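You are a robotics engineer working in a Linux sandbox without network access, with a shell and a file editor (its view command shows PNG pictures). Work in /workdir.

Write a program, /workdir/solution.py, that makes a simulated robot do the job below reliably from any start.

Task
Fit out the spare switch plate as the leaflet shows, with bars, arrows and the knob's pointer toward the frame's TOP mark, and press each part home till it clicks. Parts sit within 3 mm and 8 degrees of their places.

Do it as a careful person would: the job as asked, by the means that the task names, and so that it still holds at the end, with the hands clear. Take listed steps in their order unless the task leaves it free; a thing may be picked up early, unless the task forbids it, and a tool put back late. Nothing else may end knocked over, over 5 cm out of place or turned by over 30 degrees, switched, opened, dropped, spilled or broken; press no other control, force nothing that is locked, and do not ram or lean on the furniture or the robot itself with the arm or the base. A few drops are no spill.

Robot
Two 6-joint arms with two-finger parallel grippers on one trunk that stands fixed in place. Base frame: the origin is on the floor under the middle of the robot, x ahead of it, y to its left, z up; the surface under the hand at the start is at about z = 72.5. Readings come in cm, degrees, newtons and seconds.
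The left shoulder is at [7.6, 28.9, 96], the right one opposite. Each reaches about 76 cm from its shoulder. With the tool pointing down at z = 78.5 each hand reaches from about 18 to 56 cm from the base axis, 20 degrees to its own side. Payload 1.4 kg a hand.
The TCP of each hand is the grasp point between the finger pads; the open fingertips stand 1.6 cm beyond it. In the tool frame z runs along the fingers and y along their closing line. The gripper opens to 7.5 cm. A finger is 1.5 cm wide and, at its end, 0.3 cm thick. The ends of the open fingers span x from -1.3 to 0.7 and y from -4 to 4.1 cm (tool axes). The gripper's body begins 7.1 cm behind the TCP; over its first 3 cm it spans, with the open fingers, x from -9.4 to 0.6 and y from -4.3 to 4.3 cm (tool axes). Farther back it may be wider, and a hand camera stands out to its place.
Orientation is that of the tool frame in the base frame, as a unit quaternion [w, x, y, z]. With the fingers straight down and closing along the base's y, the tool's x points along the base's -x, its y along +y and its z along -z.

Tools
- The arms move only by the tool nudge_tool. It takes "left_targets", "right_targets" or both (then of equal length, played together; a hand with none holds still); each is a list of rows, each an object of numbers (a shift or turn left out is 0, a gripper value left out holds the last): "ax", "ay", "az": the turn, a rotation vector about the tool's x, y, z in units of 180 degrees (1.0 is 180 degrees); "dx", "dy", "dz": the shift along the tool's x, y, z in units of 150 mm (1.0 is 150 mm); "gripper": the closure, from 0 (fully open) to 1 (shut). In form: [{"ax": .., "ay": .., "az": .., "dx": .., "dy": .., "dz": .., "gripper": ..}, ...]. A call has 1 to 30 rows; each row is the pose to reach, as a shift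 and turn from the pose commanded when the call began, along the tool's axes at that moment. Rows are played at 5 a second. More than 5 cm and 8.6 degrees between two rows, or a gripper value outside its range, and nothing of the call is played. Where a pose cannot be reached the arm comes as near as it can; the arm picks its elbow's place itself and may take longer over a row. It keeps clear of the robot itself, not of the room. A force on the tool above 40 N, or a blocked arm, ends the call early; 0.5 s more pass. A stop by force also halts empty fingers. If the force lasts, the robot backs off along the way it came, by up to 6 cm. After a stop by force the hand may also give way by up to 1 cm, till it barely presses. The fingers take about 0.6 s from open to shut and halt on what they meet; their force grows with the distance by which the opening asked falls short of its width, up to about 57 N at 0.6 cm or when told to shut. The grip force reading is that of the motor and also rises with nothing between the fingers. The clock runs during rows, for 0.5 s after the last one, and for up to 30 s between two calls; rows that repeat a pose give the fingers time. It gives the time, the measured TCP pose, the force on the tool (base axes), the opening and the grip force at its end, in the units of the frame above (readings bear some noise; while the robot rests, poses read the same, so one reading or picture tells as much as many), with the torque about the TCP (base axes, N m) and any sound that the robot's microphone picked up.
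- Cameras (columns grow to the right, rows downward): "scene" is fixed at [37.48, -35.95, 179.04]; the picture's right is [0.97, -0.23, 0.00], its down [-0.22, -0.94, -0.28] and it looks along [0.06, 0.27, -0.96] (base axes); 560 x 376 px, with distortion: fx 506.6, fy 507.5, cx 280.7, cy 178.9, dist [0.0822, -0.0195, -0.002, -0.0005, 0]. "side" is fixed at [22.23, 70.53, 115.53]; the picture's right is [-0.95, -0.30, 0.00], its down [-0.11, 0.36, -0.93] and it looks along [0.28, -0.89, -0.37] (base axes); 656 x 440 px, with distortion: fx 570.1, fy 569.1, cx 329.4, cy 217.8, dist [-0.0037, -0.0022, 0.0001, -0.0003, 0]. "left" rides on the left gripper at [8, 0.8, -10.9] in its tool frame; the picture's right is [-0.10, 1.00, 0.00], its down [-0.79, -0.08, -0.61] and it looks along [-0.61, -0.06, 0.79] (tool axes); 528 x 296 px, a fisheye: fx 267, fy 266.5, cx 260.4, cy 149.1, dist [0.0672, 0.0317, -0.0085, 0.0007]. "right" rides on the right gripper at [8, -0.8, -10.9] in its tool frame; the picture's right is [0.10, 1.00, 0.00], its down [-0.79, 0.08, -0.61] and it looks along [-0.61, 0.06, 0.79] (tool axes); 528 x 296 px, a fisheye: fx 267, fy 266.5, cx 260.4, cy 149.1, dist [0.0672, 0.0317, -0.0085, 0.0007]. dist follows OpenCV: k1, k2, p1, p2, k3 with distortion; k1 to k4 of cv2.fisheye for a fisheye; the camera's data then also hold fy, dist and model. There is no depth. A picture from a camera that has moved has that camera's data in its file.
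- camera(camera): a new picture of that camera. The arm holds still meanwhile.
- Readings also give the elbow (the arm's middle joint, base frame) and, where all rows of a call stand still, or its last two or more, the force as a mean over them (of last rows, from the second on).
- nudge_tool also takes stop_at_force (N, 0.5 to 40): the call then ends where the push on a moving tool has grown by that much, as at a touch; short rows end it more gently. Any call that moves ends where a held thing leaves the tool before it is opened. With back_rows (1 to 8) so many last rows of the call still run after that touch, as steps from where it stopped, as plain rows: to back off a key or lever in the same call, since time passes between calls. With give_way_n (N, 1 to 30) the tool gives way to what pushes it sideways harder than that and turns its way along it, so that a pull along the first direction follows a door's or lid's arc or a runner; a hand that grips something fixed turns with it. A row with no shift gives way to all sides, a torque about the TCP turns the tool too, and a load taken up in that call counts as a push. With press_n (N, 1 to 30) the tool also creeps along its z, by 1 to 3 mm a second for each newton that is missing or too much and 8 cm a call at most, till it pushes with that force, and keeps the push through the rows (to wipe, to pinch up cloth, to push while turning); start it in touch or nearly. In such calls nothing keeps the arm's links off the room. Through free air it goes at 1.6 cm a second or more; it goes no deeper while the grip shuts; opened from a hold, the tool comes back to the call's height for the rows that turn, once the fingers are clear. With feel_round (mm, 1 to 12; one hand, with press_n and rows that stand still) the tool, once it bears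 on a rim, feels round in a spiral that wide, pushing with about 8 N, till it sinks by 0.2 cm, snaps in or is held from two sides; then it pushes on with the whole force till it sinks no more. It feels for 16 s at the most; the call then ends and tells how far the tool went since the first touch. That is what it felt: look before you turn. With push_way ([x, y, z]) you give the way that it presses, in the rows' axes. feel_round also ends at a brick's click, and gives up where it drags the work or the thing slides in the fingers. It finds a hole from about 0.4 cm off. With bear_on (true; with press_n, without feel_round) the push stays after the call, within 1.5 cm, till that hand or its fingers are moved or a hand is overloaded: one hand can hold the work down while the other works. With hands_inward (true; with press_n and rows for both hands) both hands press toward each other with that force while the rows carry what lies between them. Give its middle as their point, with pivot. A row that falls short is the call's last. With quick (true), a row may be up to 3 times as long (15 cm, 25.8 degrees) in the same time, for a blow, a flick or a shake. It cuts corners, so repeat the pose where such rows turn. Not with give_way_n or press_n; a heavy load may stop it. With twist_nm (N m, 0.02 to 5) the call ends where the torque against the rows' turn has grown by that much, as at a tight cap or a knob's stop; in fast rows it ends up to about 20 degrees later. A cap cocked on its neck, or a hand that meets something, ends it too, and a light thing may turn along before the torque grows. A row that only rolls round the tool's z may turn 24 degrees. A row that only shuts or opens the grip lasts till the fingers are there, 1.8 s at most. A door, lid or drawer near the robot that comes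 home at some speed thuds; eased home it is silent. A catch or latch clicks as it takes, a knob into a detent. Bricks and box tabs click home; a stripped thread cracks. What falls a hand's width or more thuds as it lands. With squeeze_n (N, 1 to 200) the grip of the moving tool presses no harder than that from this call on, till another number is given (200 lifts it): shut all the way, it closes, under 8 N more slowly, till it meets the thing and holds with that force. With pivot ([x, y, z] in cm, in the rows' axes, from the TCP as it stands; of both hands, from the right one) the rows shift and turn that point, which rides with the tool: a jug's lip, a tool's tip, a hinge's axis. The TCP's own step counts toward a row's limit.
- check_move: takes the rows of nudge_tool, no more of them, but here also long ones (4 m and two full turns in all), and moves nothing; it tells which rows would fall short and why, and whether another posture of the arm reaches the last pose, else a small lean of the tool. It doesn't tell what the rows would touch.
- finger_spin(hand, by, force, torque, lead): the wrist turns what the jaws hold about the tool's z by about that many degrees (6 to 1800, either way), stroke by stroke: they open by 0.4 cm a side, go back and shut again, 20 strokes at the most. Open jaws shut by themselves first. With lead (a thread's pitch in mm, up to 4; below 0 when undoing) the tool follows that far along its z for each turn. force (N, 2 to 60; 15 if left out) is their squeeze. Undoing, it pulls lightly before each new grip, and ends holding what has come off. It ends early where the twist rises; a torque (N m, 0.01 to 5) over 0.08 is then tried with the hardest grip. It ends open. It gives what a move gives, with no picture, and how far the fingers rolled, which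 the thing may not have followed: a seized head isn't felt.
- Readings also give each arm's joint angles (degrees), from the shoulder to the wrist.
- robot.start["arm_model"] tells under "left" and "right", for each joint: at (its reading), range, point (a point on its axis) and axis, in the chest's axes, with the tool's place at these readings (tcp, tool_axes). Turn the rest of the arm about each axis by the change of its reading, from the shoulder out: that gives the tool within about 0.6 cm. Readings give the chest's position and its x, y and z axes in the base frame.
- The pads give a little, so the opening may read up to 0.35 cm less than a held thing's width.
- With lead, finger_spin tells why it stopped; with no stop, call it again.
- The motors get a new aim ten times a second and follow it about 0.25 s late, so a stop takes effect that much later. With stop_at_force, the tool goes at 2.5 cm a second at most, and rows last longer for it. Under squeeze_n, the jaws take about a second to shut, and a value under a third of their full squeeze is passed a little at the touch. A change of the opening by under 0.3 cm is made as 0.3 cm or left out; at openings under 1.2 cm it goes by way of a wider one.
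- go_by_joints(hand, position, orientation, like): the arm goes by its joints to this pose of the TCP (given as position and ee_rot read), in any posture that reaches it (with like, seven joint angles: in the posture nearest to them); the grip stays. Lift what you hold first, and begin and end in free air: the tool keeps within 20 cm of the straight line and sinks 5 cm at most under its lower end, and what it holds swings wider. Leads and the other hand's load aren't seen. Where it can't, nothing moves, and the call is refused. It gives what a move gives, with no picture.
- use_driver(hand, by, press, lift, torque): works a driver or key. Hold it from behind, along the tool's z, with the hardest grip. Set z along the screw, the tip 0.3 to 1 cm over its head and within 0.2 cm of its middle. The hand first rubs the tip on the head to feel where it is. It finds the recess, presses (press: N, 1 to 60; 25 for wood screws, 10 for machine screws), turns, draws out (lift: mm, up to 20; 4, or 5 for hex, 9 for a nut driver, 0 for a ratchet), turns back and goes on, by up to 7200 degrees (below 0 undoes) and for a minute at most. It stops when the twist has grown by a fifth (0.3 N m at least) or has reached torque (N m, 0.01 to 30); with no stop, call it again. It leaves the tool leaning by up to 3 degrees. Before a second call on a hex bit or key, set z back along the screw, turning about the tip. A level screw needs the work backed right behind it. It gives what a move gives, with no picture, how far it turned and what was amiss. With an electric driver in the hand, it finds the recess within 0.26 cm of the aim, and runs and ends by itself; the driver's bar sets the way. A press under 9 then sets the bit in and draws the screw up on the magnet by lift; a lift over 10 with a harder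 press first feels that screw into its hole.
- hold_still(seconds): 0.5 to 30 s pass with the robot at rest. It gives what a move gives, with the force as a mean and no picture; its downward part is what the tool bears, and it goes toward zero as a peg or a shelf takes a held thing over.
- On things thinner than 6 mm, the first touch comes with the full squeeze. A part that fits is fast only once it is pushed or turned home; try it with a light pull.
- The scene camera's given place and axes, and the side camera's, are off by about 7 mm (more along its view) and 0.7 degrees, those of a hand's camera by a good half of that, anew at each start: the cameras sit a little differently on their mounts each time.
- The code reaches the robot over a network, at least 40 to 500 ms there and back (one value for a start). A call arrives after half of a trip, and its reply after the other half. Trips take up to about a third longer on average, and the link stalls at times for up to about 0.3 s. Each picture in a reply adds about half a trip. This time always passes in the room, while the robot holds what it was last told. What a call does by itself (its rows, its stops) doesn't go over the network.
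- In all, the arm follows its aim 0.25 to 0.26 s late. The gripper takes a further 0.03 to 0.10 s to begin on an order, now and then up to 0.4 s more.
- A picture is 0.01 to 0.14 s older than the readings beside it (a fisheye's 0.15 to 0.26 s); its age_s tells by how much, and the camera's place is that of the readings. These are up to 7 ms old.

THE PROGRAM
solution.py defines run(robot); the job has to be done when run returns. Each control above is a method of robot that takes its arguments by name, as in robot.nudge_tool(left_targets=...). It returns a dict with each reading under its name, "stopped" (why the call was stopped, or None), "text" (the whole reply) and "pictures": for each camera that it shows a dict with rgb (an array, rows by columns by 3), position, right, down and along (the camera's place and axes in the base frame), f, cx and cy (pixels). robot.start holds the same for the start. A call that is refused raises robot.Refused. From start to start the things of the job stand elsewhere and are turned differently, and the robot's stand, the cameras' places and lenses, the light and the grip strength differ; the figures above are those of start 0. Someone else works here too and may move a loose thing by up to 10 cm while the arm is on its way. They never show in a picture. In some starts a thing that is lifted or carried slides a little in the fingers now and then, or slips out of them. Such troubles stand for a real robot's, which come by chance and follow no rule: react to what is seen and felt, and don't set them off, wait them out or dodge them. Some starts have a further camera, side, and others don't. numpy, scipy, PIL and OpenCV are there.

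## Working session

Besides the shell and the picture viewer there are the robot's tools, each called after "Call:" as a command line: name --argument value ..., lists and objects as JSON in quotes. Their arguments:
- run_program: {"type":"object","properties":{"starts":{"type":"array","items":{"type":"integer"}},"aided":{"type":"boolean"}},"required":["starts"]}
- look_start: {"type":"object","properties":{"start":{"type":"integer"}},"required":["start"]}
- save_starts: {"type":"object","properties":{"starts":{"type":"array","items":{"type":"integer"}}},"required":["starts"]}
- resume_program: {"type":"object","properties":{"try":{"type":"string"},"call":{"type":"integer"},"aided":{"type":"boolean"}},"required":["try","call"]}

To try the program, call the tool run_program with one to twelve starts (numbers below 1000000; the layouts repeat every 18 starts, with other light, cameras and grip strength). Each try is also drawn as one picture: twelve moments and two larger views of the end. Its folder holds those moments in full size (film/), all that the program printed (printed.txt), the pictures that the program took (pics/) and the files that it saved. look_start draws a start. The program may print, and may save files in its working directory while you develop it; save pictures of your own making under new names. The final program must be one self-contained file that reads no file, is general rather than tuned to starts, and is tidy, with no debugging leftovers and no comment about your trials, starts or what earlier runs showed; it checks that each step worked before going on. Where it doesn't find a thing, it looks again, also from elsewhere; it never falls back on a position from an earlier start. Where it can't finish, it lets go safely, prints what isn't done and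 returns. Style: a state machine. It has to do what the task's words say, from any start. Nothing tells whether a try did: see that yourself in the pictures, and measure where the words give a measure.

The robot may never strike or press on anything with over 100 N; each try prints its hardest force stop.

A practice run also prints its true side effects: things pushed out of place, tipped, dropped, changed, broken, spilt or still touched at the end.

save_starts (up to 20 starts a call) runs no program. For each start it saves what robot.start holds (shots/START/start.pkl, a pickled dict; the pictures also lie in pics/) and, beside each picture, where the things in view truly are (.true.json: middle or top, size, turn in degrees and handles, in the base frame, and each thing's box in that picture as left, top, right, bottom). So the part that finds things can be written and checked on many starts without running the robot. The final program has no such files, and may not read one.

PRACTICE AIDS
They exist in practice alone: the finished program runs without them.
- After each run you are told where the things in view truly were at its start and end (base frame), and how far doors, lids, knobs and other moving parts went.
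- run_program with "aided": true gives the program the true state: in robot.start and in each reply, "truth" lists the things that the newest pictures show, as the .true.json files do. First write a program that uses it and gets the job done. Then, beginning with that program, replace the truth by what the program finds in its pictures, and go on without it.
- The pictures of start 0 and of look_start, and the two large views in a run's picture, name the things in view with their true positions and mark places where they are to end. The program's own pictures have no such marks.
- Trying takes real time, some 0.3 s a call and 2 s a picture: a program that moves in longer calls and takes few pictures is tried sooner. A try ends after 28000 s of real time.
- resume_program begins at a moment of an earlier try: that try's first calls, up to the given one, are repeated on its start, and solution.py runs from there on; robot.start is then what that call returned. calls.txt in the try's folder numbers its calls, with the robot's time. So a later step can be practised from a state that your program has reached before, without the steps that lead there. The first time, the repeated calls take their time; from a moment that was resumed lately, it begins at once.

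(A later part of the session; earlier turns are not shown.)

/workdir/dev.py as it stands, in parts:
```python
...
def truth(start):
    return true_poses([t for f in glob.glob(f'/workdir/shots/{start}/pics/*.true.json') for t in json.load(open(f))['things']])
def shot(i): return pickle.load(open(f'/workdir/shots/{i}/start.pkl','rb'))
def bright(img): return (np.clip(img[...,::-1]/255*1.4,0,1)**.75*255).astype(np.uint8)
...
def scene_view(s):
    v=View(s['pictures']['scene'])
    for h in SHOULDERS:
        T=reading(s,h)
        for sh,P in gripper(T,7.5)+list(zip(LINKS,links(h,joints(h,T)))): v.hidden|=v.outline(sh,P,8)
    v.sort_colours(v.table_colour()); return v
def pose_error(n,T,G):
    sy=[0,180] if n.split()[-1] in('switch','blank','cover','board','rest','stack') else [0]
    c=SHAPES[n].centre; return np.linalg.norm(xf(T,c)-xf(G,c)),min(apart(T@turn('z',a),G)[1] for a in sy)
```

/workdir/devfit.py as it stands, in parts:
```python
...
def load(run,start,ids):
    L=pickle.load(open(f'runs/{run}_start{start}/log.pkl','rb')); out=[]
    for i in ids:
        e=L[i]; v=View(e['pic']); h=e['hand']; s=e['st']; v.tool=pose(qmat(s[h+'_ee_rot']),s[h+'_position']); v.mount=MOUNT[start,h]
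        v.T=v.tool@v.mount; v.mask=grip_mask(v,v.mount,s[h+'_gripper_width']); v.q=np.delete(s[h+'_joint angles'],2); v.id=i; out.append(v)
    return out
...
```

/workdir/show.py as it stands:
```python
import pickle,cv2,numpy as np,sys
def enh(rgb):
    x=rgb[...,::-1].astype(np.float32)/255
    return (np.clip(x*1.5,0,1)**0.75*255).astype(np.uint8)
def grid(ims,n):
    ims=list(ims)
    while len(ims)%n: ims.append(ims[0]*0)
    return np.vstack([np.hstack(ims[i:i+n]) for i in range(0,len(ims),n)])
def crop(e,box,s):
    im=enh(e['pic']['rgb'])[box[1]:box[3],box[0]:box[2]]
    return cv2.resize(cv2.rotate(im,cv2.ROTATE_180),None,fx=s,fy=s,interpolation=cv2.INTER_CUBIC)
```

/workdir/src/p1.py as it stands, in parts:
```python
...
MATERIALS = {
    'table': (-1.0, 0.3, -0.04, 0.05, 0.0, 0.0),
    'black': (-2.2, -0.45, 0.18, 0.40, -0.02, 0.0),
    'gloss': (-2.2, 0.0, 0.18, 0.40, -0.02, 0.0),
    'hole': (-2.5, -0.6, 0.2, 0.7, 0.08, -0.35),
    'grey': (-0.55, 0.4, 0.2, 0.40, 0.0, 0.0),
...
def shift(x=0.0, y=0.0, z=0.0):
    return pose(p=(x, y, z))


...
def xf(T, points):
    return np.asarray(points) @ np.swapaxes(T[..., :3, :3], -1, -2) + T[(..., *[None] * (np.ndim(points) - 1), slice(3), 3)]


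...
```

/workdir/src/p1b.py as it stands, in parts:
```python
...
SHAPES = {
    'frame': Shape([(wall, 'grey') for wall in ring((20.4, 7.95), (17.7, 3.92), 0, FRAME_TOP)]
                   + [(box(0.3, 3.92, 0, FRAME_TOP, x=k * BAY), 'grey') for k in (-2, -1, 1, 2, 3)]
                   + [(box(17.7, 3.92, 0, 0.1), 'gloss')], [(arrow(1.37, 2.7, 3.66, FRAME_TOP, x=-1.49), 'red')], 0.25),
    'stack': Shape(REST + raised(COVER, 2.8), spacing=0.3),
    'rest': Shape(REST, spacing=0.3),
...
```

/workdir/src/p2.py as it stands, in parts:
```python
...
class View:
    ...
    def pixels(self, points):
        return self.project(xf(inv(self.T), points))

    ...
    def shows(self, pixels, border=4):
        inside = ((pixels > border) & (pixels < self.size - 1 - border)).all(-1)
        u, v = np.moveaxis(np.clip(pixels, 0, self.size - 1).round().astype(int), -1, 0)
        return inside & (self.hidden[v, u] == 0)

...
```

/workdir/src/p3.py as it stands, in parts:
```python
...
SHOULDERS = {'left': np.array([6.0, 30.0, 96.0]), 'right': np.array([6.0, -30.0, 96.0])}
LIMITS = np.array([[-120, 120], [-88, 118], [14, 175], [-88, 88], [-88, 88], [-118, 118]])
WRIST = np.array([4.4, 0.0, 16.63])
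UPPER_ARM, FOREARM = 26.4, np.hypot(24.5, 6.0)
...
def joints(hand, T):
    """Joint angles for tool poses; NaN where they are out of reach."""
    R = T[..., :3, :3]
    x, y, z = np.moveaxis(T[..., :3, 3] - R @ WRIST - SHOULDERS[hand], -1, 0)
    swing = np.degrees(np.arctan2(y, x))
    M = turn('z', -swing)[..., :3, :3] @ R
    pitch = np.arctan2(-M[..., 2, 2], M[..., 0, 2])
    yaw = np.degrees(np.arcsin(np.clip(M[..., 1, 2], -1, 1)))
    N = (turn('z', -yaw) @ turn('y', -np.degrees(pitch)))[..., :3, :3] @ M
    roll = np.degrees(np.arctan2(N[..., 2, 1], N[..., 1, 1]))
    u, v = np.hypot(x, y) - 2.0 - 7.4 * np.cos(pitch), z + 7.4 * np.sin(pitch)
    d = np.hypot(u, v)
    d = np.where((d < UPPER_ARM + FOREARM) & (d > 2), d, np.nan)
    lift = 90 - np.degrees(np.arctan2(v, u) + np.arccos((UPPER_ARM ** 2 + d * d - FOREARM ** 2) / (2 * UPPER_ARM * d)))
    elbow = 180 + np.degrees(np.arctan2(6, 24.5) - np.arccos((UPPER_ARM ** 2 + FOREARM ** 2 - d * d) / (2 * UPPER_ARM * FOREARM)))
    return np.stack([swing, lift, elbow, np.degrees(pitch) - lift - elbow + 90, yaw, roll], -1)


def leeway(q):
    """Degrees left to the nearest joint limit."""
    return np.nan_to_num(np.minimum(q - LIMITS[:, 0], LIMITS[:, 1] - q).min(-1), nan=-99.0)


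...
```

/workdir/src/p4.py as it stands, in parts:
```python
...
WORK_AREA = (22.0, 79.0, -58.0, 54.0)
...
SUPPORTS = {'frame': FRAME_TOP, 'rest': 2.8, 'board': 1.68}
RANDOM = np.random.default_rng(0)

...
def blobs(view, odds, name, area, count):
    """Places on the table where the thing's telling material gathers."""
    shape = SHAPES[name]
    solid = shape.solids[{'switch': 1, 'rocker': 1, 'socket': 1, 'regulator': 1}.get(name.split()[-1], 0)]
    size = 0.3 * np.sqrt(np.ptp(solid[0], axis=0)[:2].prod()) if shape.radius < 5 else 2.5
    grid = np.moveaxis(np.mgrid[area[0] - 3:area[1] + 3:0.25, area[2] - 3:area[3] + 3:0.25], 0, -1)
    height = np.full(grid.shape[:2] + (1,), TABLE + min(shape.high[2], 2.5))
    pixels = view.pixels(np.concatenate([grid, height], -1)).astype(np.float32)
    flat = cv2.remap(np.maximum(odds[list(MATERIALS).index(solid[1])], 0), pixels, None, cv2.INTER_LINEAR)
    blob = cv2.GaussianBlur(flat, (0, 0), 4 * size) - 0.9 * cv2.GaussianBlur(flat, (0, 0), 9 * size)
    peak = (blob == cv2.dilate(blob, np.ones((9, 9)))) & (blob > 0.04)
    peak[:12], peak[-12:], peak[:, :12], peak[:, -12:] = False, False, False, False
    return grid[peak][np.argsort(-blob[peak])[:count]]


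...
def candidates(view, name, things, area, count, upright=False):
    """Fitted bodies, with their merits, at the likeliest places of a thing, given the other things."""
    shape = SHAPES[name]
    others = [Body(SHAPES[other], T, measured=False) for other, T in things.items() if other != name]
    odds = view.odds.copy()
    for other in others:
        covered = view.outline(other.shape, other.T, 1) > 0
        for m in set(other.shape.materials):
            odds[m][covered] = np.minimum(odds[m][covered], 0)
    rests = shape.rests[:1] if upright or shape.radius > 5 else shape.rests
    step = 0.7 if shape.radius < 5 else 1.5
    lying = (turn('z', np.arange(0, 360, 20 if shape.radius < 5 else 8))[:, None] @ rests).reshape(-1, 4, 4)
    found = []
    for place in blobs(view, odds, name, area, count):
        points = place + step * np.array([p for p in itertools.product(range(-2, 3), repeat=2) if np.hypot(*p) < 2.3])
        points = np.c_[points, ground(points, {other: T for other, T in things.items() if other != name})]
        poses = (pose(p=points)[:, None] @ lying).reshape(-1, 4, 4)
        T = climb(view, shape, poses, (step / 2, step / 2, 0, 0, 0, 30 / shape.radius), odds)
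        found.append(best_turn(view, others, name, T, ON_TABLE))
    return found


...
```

Call:
run_program --starts '[0,12,7]' --aided true

```text
start 0: the program ran to its end; ended at 132 s after 51 calls; force stops 0; side effects: none; picture: runs/007_start0/film.png
truly, at the start (base frame, cm): socket module middle [68.8, -11.0, 74.1], turned -146.0 degrees; fan regulator middle [50.2, 25.3, 74.5], turned 58.0 degrees; blank module middle [50.5, -18.2, 73.5], turned 106.0 degrees; blue switch module middle [31.9, -9.7, 73.5], turned 118.0 degrees; blue barred rocker middle [61.3, -34.3, 74.6], turned -75.0 degrees; yellow switch module middle [59.7, -16.2, 73.5], turned -145.0 degrees; yellow barred rocker middle [58.6, -24.2, 74.6], turned -75.0 degrees; red switch module middle [37.7, -25.4, 73.5], turned -12.0 degrees; red barred rocker middle [59.9, -29.3, 74.6], turned -75.0 degrees; regulator knob middle [39.6, -0.6, 73.2], turned -130.0 degrees; socket guard middle [47.3, -36.2, 73.6], turned -168.0 degrees; plate cover middle [63.3, 7.1, 75.7], turned -81.0 degrees; cover rest middle [63.3, 7.1, 73.9], turned -81.0 degrees; cream towel middle [61.4, -58.7, 74.3], its own corners [[50.8, -63.3, 73.0], [60.0, -66.4, 73.0], [73.3, -70.0, 72.9], [52.8, -59.1, 78.2]], 32% lying open
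truly, at the end (base frame, cm): socket module middle [68.8, -11.0, 74.1], turned -146.0 degrees; fan regulator middle [50.2, 25.3, 74.5], turned 58.0 degrees; blank module middle [50.5, -18.2, 73.5], turned 106.0 degrees; blue switch module middle [31.9, -9.7, 73.5], turned 118.0 degrees; blue barred rocker middle [61.3, -34.3, 74.6], turned -75.0 degrees; yellow switch module middle [59.7, -16.2, 73.5], turned -145.0 degrees; yellow barred rocker middle [58.6, -24.2, 74.6], turned -75.0 degrees; red switch module middle [37.7, -25.4, 73.5], turned -12.0 degrees; red barred rocker middle [59.9, -29.3, 74.6], turned -75.0 degrees; regulator knob middle [39.6, -0.6, 73.2], turned -130.0 degrees; socket guard middle [47.3, -36.2, 73.6], turned -168.0 degrees; plate cover middle [63.3, 7.1, 75.7], turned -81.0 degrees; cover rest middle [63.3, 7.1, 73.9], turned -81.0 degrees; cream towel middle [61.4, -58.7, 74.3], its own corners [[50.8, -63.3, 73.0], [60.0, -66.4, 73.0], [73.3, -70.0, 72.9], [52.8, -59.1, 78.2]], 32% lying open
rest [ 0.08 -0.18  0.34 -0.16 -0.26 -0.2 ] [ 0.02  0.1  -0.03  0.02 -0.02  0.03]
rest [ 0.04 -0.07  0.26 -0.11 -0.16 -0.12] [ 0.05  0.15 -0.01 -0.01  0.01  0.04]
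rest [ 0.03 -0.07  0.26 -0.11 -0.16 -0.12] [ 0.05  0.15 -0.01 -0.01  0.01  0.03]
rest [ 0.03 -0.07  0.26 -0.11 -0.16 -0.12] [ 0.05  0.15 -0.01 -0.01  0.01  0.03]
rest [-0.09 -0.09  0.04  0.03  0.02 -0.22] [ 0.07  0.13  0.01  0.01  0.   -0.02]
rest [-0.09 -0.09  0.03  0.03  0.03 -0.06] [ 0.09  0.13  0.    0.02 -0.1   0.09]
rest [-0.09 -0.08  0.03 -0.07  0.09 -0.14] [0.06 0.15 0.   0.11 0.01 0.09]
rest [-0.09 -0.08  0.03 -0.07  0.09 -0.14] [0.06 0.15 0.   0.11 0.01 0.09]
a [-0.07 -0.04 -0.04] [0.06 0.05 0.05] [0.07 0.09 0.22 0.15 0.09 0.13]
b [-0.05 -0.02 -0.02] [0.04 0.05 0.05] [0.09 0.07 0.11 0.09 0.15 0.17]
c [-0.03 -0.02 -0.  ] [0.06 0.03 0.04] [0.07 0.11 0.19 0.16 0.09 0.05]
d [-0.06 -0.01 -0.01] [0.06 0.02 0.05] [0.08 0.09 0.2  0.18 0.11 0.09]
none [-0.05  0.07 -0.06] [0.12 0.11 0.14] [0.07 0.31 0.33 0.26 0.15 0.15]

start 12: the program ran to its end; ended at 149 s after 51 calls; force stops 0; side effects: none; picture: runs/007_start12/film.png
truly, at the start (base frame, cm): socket module middle [61.3, -37.0, 74.1], turned 53.0 degrees; fan regulator middle [34.5, 5.2, 74.5], turned 138.0 degrees; blank module middle [64.0, -12.7, 73.5], turned 119.0 degrees; blue switch module middle [30.5, -13.1, 73.5], turned -89.0 degrees; blue barred rocker middle [52.1, -35.8, 74.6], turned -84.0 degrees; yellow switch module middle [69.5, -31.5, 73.5], turned 42.0 degrees; yellow barred rocker middle [51.0, -25.5, 74.6], turned -84.0 degrees; red switch module middle [42.3, -14.8, 73.5], turned 53.0 degrees; red barred rocker middle [51.5, -30.6, 74.6], turned -84.0 degrees; regulator knob middle [45.6, 35.8, 73.2], turned 12.0 degrees; socket guard middle [60.9, -5.4, 73.6], turned 36.0 degrees; plate cover middle [63.0, 11.6, 75.7], turned -95.0 degrees; rocker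 board middle [51.5, -30.6, 73.5], turned -84.0 degrees; cover rest middle [63.0, 11.6, 73.9], turned -95.0 degrees
truly, at the end (base frame, cm): socket module middle [61.3, -37.0, 74.1], turned 53.0 degrees; fan regulator middle [34.5, 5.2, 74.5], turned 138.0 degrees; blank module middle [64.0, -12.7, 73.5], turned 119.0 degrees; blue switch module middle [30.5, -13.1, 73.5], turned -89.0 degrees; blue barred rocker middle [52.1, -35.8, 74.6], turned -84.0 degrees; yellow switch module middle [69.5, -31.5, 73.5], turned 42.0 degrees; yellow barred rocker middle [51.0, -25.5, 74.6], turned -84.0 degrees; red switch module middle [42.3, -14.8, 73.5], turned 53.0 degrees; red barred rocker middle [51.5, -30.6, 74.6], turned -84.0 degrees; regulator knob middle [45.6, 35.8, 73.2], turned 12.0 degrees; socket guard middle [60.9, -5.4, 73.6], turned 36.0 degrees; plate cover middle [63.0, 11.6, 75.7], turned -95.0 degrees; cover rest middle [63.0, 11.6, 73.9], turned -95.0 degrees; rocker board middle [51.5, -30.6, 73.5], turned -84.0 degrees
rest [ 0.28 -0.12  0.28  0.06 -0.11  0.11] [ 0.08  0.08 -0.06 -0.09  0.09 -0.02]
rest [ 0.28 -0.12  0.28  0.06 -0.11  0.11] [ 0.08  0.08 -0.05 -0.08  0.09 -0.02]
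rest [ 0.27 -0.11  0.28  0.06 -0.11  0.11] [ 0.08  0.08 -0.04 -0.07  0.08 -0.04]
rest [ 0.27 -0.11  0.27  0.06 -0.11  0.11] [ 0.07  0.09 -0.05 -0.07  0.08 -0.04]
rest [ 0.12 -0.02  0.02  0.08  0.15  0.19] [ 0.11  0.12 -0.06  0.06  0.01 -0.02]
rest [ 0.11 -0.03  0.01  0.08  0.15  0.19] [ 0.12  0.12 -0.08  0.06  0.01 -0.02]
rest [ 0.11 -0.02  0.01  0.08  0.15  0.19] [ 0.11  0.13 -0.07  0.06  0.01 -0.03]
rest [ 0.11 -0.02  0.01  0.08  0.15  0.19] [ 0.11  0.12 -0.08  0.06  0.01 -0.03]
a [-0.06  0.08 -0.08] [0.06 0.06 0.06] [0.1  0.15 0.26 0.21 0.13 0.08]
b [-0.05  0.04  0.02] [0.09 0.08 0.07] [0.12 0.18 0.29 0.19 0.13 0.06]
c [-0.08  0.05 -0.06] [0.06 0.03 0.08] [0.07 0.09 0.25 0.24 0.09 0.13]
d [-0.08  0.05 -0.03] [0.05 0.09 0.09] [0.09 0.05 0.18 0.15 0.09 0.15]
none [-0.12  0.03  0.  ] [0.09 0.1  0.15] [0.13 0.29 0.12 0.11 0.09 0.07]

start 7: the program ran to its end; ended at 140 s after 51 calls; force stops 0; side effects: none; picture: runs/007_start7/film.png
truly, at the start (base frame, cm): socket module middle [38.7, 15.4, 74.1], turned -156.0 degrees; fan regulator middle [31.1, 19.3, 74.5], turned 146.0 degrees; blank module middle [63.2, -19.4, 73.5], turned 82.0 degrees; blue switch module middle [44.8, -10.7, 73.5], turned -50.0 degrees; blue barred rocker middle [55.6, -29.7, 74.6], turned -88.0 degrees; yellow switch module middle [39.0, -1.1, 73.5], turned 16.0 degrees; yellow barred rocker middle [55.3, -19.3, 74.6], turned -88.0 degrees; red switch module middle [36.8, -12.3, 73.5], turned -12.0 degrees; red barred rocker middle [55.4, -24.5, 74.6], turned -88.0 degrees; regulator knob middle [70.7, 3.7, 73.2], turned -46.0 degrees; socket guard middle [38.4, 7.0, 73.6], turned -127.0 degrees; plate cover middle [59.1, 19.5, 75.7], turned -84.0 degrees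; cover rest middle [59.1, 19.5, 73.9], turned -84.0 degrees; cream towel middle [61.4, -53.7, 74.3], its own corners [[50.8, -58.3, 73.0], [59.9, -61.4, 73.0], [73.3, -65.0, 72.9], [52.8, -54.1, 78.2]], 32% lying open; rocker board middle [55.4, -24.5, 73.5], turned -88.0 degrees
truly, at the end (base frame, cm): socket module middle [38.7, 15.4, 74.1], turned -156.0 degrees; fan regulator middle [31.1, 19.3, 74.5], turned 146.0 degrees; blank module middle [63.2, -19.4, 73.5], turned 82.0 degrees; blue switch module middle [44.8, -10.7, 73.5], turned -50.0 degrees; blue barred rocker middle [55.6, -29.7, 74.6], turned -88.0 degrees; yellow switch module middle [39.0, -1.1, 73.5], turned 16.0 degrees; yellow barred rocker middle [55.3, -19.3, 74.6], turned -88.0 degrees; red switch module middle [36.8, -12.3, 73.5], turned -12.0 degrees; red barred rocker middle [55.4, -24.5, 74.6], turned -88.0 degrees; regulator knob middle [70.7, 3.7, 73.2], turned -46.0 degrees; socket guard middle [38.4, 7.0, 73.6], turned -127.0 degrees; plate cover middle [59.1, 19.5, 75.7], turned -84.0 degrees; cover rest middle [59.1, 19.5, 73.9], turned -84.0 degrees; rocker board middle [55.4, -24.5, 73.5], turned -88.0 degrees; cream towel middle [61.4, -53.7, 74.3], its own corners [[50.8, -58.3, 73.0], [59.9, -61.4, 73.0], [73.3, -65.0, 72.9], [52.8, -54.1, 78.2]], 32% lying open; switch plate leaflet middle [88.0, 2.5, 85.8], turned -91.0 degrees
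rest [ 0.16  0.02  0.3   0.01 -0.36  0.22] [-0.06 -0.01 -0.16  0.08  0.02  0.05]
rest [ 0.15  0.05  0.28  0.01 -0.36  0.22] [-0.06  0.03 -0.15  0.09  0.01  0.04]
rest [ 0.14  0.05  0.27  0.01 -0.36  0.22] [-0.05  0.04 -0.15  0.09  0.    0.04]
rest [ 0.14  0.05  0.27  0.17 -0.33  0.23] [-0.05 -0.01 -0.15 -0.06 -0.01  0.03]
rest [ 0.02 -0.11  0.14  0.08 -0.28  0.06] [-0.06  0.02 -0.12  0.06 -0.01  0.  ]
rest [ 0.   -0.12  0.1   0.08 -0.28  0.06] [-0.05  0.05 -0.14  0.08 -0.02 -0.  ]
rest [ 0.   -0.12  0.1   0.08 -0.28  0.06] [-0.05  0.05 -0.14  0.08 -0.02 -0.01]
rest [-0.01 -0.12  0.1   0.08 -0.28  0.06] [-0.03  0.03 -0.14  0.08 -0.02 -0.01]
a [-0.05  0.01 -0.05] [0.05 0.03 0.08] [0.05 0.05 0.15 0.18 0.07 0.08]
b [-0.04 -0.01 -0.  ] [0.04 0.03 0.05] [0.05 0.11 0.1  0.14 0.1  0.11]
c [-0.04  0.02 -0.04] [0.04 0.02 0.05] [0.04 0.05 0.15 0.15 0.09 0.1 ]
d [-0.04  0.01 -0.05] [0.05 0.03 0.05] [0.07 0.07 0.16 0.17 0.16 0.14]
none [-0.03  0.01  0.01] [0.13 0.08 0.21] [0.07 0.22 0.19 0.19 0.18 0.18]
```

```bash
cd /workdir; python3 - <<'EOF'
s=open('src/p1.py').read()
s=s.replace("""    'black': (-2.2, -0.45, 0.18, 0.40, -0.02, 0.0),
    'gloss': (-2.2, 0.0, 0.18, 0.40, -0.02, 0.0),
""","""    'mat': (-1.2, 0.0, 0.1, 0.4, 0.27, 0.0),
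    'black': (-2.2, -0.15, 0.18, 0.40, -0.02, 0.0),
""")
open('src/p1.py','w').write(s)
s=open('src/p1b.py').read().replace("'gloss'","'black'"); open('src/p1b.py','w').write(s)
s=open('src/p3.py').read()
s=s.replace("[14, 175]","[24, 175]").replace('"""Joint angles for tool poses; NaN where they are out of reach."""','"""Joint angles for tool poses. Out of reach, the elbow lies beyond its limit."""')
s=s.replace("""    d = np.hypot(u, v)
    d = np.where((d < UPPER_ARM + FOREARM) & (d > 2), d, np.nan)
""","""    d = np.clip(np.hypot(u, v), 2, UPPER_ARM + FOREARM - 1e-6)
""").replace("return np.nan_to_num(np.minimum(q - LIMITS[:, 0], LIMITS[:, 1] - q).min(-1), nan=-99.0)","return np.minimum(q - LIMITS[:, 0], LIMITS[:, 1] - q).min(-1)")
open('src/p3.py','w').write(s)
s=open('src/p4.py').read()
a=s.index("    flat = cv2.remap(np.maximum(odds"); b=s.index("    peak[:12]")
s=s[:a]+'''    flat, bare = [cv2.remap(np.maximum(odds[materials].max(0), 0), pixels, None, cv2.INTER_LINEAR)
                  for materials in ([list(MATERIALS).index(solid[1])], GROUNDS)]
    blob = cv2.GaussianBlur(flat, (0, 0), 4 * size) - 0.9 * cv2.GaussianBlur(flat, (0, 0), 9 * size)
    blob *= np.minimum(1, 0.05 + 4 * cv2.GaussianBlur(bare, (0, 0), 4 * size + 5))
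    peak = (blob == cv2.dilate(blob, np.ones((9, 9)))) & (blob > 0.02)
'''+s[b:]
s=s.replace("RANDOM =","GROUNDS = [list(MATERIALS).index(material) for material in ('table', 'mat', 'wood')]\nRANDOM =")
s=s.replace("""        for m in set(other.shape.materials):
""","""        for m in set(other.shape.materials) - set(GROUNDS):
""")
s+='''SEARCH_ORDER = [('frame',), ('stack',), ('rest',), ('cover',), ('board',), ('guard',),
                ('blue switch', 'yellow switch', 'red switch', 'blue rocker', 'yellow rocker', 'red rocker'),
                ('socket', 'regulator', 'blank', 'knob')]
FOUND = 0.5


def locate(view, names, things, area=WORK_AREA):
    """Searches a picture for the named things, the large ones first, and enters those that it finds."""
    for group in SEARCH_ORDER:
        if group == ('stack',) and 'cover' in names:
            wanted = [] if 'rest' in things else group
        else:
            wanted = [name for name in group if name in names and name not in things]
        options = [(value, name, body.T) for name in wanted
                   for value, body in candidates(view, name, things, area, 6 if 'knob' in group else 3)]
        for value, name, T in sorted(options, key=lambda option: -option[0]):
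            middle = xf(T, SHAPES[name].centre)
            taken = any(np.linalg.norm(xf(things[other], SHAPES[other].centre) - middle) < 2 for other in wanted if other in things)
            if value > FOUND and name not in things and not taken:
                things[name] = T
                LOG.append((name, value))
        if 'stack' in things:
            things['rest'] = things.pop('stack')
            things['cover'] = things['rest'] @ shift(z=SUPPORTS['rest'])


LOG = []
'''
open('src/p4.py','w').write(s)
EOF
cat > t6.py <<'EOF'
exec(open('dev.py').read())
D=pickle.load(open('scenecam.pkl','rb'))
for i in map(int,sys.argv[1:]):
    v=scene_view(shot(i)); v.T=D[i]; G=truth(i); things={}; t=time.time(); LOG.clear(); locate(v,[n for n in SHAPES if n!='stack'],things); m=dict(LOG); out=[]
    for n,g in G.items():
        vis=v.shows(v.pixels(xf(g,SHAPES[n].corners))).mean()
        if n not in things: out.append(f'{n} MISSING vis{vis:.1f}'); continue
        d,a=pose_error(n,things[n],g)
        if d>.5 or a>12: out.append(f'{n} {d:.1f} {a:.0f} m{m.get(n,0):.2f} vis{vis:.1f}')
    print(i,f'{time.time()-t:.0f}s frame',things['frame'][:2,3].round(1) if 'frame' in things else None,round(np.degrees(np.arctan2(*things['frame'][1::-1,0]))) if 'frame' in things else '',' '.join(f'{x:.2f}'[1:] for x in m.values()),out,flush=True)
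EOF
export OMP_NUM_THREADS=1 OPENBLAS_NUM_THREADS=1; python3 t6.py 0 1 2 3 4 5 6 7 8 > o1.txt 2>&1 & python3 t6.py 9 10 11 12 13 14 15 16 17 > o2.txt 2>&1; wait; cat o1.txt o2.txt
```

```text
0 7s frame [48.1  9.1] 90 .54 .80 .51 .86 .78 .78 .66 .54 .83 .60 .59 ['regulator MISSING vis0.1', 'blank 0.9 86 m0.59 vis1.0', 'blue rocker 2.1 101 m0.54 vis1.0', 'yellow switch 8.8 90 m0.66 vis1.0', 'yellow rocker MISSING vis1.0', 'red rocker MISSING vis1.0', 'knob 0.1 18 m0.60 vis1.0', 'guard 0.1 157 m0.86 vis1.0']
1 6s frame [52.9  2.8] -90 .53 .78 .78 .73 .59 .57 .50 .71 .68 .63 .51 ['regulator 0.4 85 m0.71 vis1.0', 'blank 0.6 94 m0.51 vis1.0', 'blue rocker MISSING vis1.0', 'yellow rocker 0.3 118 m0.50 vis1.0', 'red rocker MISSING vis1.0', 'knob 0.5 90 m0.68 vis1.0', 'guard 0.2 167 m0.78 vis1.0', 'board MISSING vis1.0']
2 7s frame None  .84 .86 .73 .72 .54 .52 .85 .84 .70 ['socket 39.7 180 m0.85 vis1.0', 'regulator MISSING vis1.0', 'blank 36.1 59 m0.70 vis1.0', 'blue switch MISSING vis0.0', 'blue rocker MISSING vis1.0', 'yellow rocker 1.9 2 m0.52 vis1.0', 'red rocker 1.9 1 m0.54 vis1.0', 'guard 0.1 165 m0.86 vis1.0', 'board MISSING vis1.0']
3 6s frame [53.1  1.9] 90 .51 .77 .86 .62 .57 .51 .86 .70 .70 ['socket 18.4 44 m0.86 vis1.0', 'regulator MISSING vis0.2', 'blank 8.4 107 m0.70 vis1.0', 'blue switch MISSING vis0.0', 'blue rocker 2.2 180 m0.51 vis1.0', 'yellow rocker MISSING vis1.0', 'red rocker MISSING vis1.0', 'guard 0.1 149 m0.86 vis1.0', 'board MISSING vis1.0']
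4 6s frame [48.1  4.2] -90 .59 .77 .56 .84 .75 .72 .63 .78 .67 .58 ['regulator MISSING vis0.1', 'blue rocker MISSING vis1.0', 'yellow rocker MISSING vis1.0', 'red rocker MISSING vis1.0', 'knob 55.8 90 m0.58 vis1.0', 'guard 0.1 165 m0.84 vis1.0']
5 5s frame None  .70 .72 .81 .74 .72 .65 .62 .58 .82 .78 .73 .62 ['blue rocker 1.7 2 m0.72 vis1.0', 'yellow rocker 1.7 1 m0.65 vis1.0', 'red rocker 1.7 0 m0.62 vis1.0', 'knob 0.5 98 m0.62 vis1.0', 'guard 0.4 152 m0.72 vis1.0', 'board MISSING vis1.0']
6 8s frame None  .75 .85 .70 .63 .59 .88 .83 .57 ['regulator 15.9 166 m0.57 vis0.0', 'blue rocker MISSING vis1.0', 'yellow rocker MISSING vis1.0', 'red rocker MISSING vis1.0', 'knob MISSING vis0.0', 'guard 0.1 163 m0.85 vis1.0', 'board MISSING vis1.0']
7 10s frame [70.4 49.4] 0 .83 .62 .50 .79 .82 .79 .74 .56 .66 .66 .65 .54 ['socket 0.4 180 m0.66 vis1.0', 'regulator 0.2 175 m0.54 vis1.0', 'blank 0.0 171 m0.65 vis1.0', 'blue rocker 2.3 100 m0.56 vis1.0', 'yellow rocker MISSING vis1.0', 'red rocker MISSING vis1.0', 'knob 0.5 109 m0.66 vis1.0', 'guard 0.2 148 m0.79 vis1.0', 'cover 1.1 0 m0.00 vis0.6', 'rest 1.1 0 m0.00 vis0.8']
8 7s frame None  .78 .82 .76 .74 .73 .69 .54 .53 .77 .72 .60 ['regulator MISSING vis0.0', 'blue rocker 1.8 0 m0.69 vis1.0', 'yellow rocker 1.8 0 m0.54 vis1.0', 'red rocker 1.8 0 m0.53 vis1.0', 'guard 0.1 161 m0.82 vis1.0', 'board MISSING vis1.0']
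9 6s frame None  .78 .51 .77 .77 .68 .67 .82 .74 .57 .53 ['regulator 20.7 24 m0.53 vis0.3', 'blue rocker MISSING vis1.0', 'yellow rocker MISSING vis1.0', 'red rocker MISSING vis1.0', 'knob 50.4 152 m0.57 vis0.0', 'guard 0.3 148 m0.77 vis1.0']
10 5s frame None  .80 .79 .70 .64 .62 .76 .74 .68 ['socket 41.5 180 m0.74 vis1.0', 'regulator MISSING vis1.0', 'blank 11.8 100 m0.76 vis0.0', 'blue rocker MISSING vis0.9', 'yellow rocker MISSING vis1.0', 'red rocker 29.9 180 m0.62 vis1.0', 'knob 0.2 180 m0.68 vis0.7', 'guard MISSING vis0.0', 'board MISSING vis0.9']
11 8s frame [48.1  7.8] -90 .59 .82 .60 .81 .69 .60 .53 .89 .79 .57 ['blank 41.4 76 m0.57 vis0.0', 'blue rocker MISSING vis1.0', 'yellow rocker 1.9 2 m0.53 vis1.0', 'red rocker MISSING vis1.0', 'knob MISSING vis0.0', 'guard 27.1 170 m0.60 vis0.4', 'board MISSING vis1.0']
12 6s frame [48.1  9. ] -90 .51 .72 .78 .62 .61 .55 .76 .68 .58 ['regulator MISSING vis0.1', 'blank 1.2 118 m0.76 vis1.0', 'blue rocker MISSING vis1.0', 'yellow rocker MISSING vis1.0', 'red rocker MISSING vis1.0', 'knob 0.7 124 m0.58 vis1.0', 'guard 0.2 149 m0.78 vis1.0', 'board MISSING vis1.0']
13 6s frame None  .81 .53 .75 .78 .77 .68 .94 .78 .67 ['regulator MISSING vis0.0', 'blue rocker MISSING vis1.0', 'yellow rocker MISSING vis1.0', 'red rocker MISSING vis1.0', 'guard 0.2 148 m0.75 vis1.0']
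14 5s frame [48.1  9. ] 90 .50 .76 .87 .61 .58 .73 .66 ['regulator MISSING vis0.0', 'blank 0.9 94 m0.66 vis1.0', 'blue rocker MISSING vis1.0', 'yellow rocker MISSING vis1.0', 'red switch MISSING vis0.0', 'red rocker MISSING vis1.0', 'knob MISSING vis0.0', 'guard 0.1 148 m0.87 vis0.9', 'board MISSING vis1.0']
15 6s frame None  .77 .64 .75 .69 .68 .59 .79 .61 .53 ['socket 16.6 111 m0.79 vis1.0', 'regulator MISSING vis0.0', 'blank 16.6 170 m0.61 vis0.5', 'blue rocker 1.8 0 m0.59 vis1.0', 'yellow rocker MISSING vis1.0', 'red rocker MISSING vis1.0', 'knob 39.3 180 m0.53 vis0.0', 'guard 0.2 168 m0.64 vis1.0', 'board MISSING vis1.0']
16 8s frame [47.9  2.8] -90 .53 .65 .83 .73 .66 .56 .81 .73 .64 ['regulator MISSING vis1.0', 'blank 22.8 130 m0.73 vis1.0', 'blue rocker MISSING vis1.0', 'yellow rocker MISSING vis1.0', 'red rocker MISSING vis1.0', 'guard 0.1 148 m0.83 vis1.0', 'board MISSING vis1.0']
17 8s frame None  .68 .50 .67 .75 .67 .67 .83 .69 ['blank MISSING vis0.5', 'blue rocker MISSING vis1.0', 'yellow rocker MISSING vis1.0', 'red rocker MISSING vis1.0', 'knob MISSING vis1.0', 'guard 33.3 169 m0.67 vis0.4']
```

```bash
cd /workdir; cat > t7.py <<'EOF'
exec(open('dev.py').read())
L=pickle.load(open('runs/003_start0/log.pkl','rb')); M=pickle.load(open('runs/005_start12/log.pkl','rb'))
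ims=[bright(e['pic']['rgb'].astype(np.float32))[:240] for e in (L[8],L[10],L[18],L[23],M[27],M[30],M[20],M[23],M[18])]
cv2.imwrite('v/a.png',grid(ims,3))
EOF
python3 t7.py
```

```text
(no output)
```

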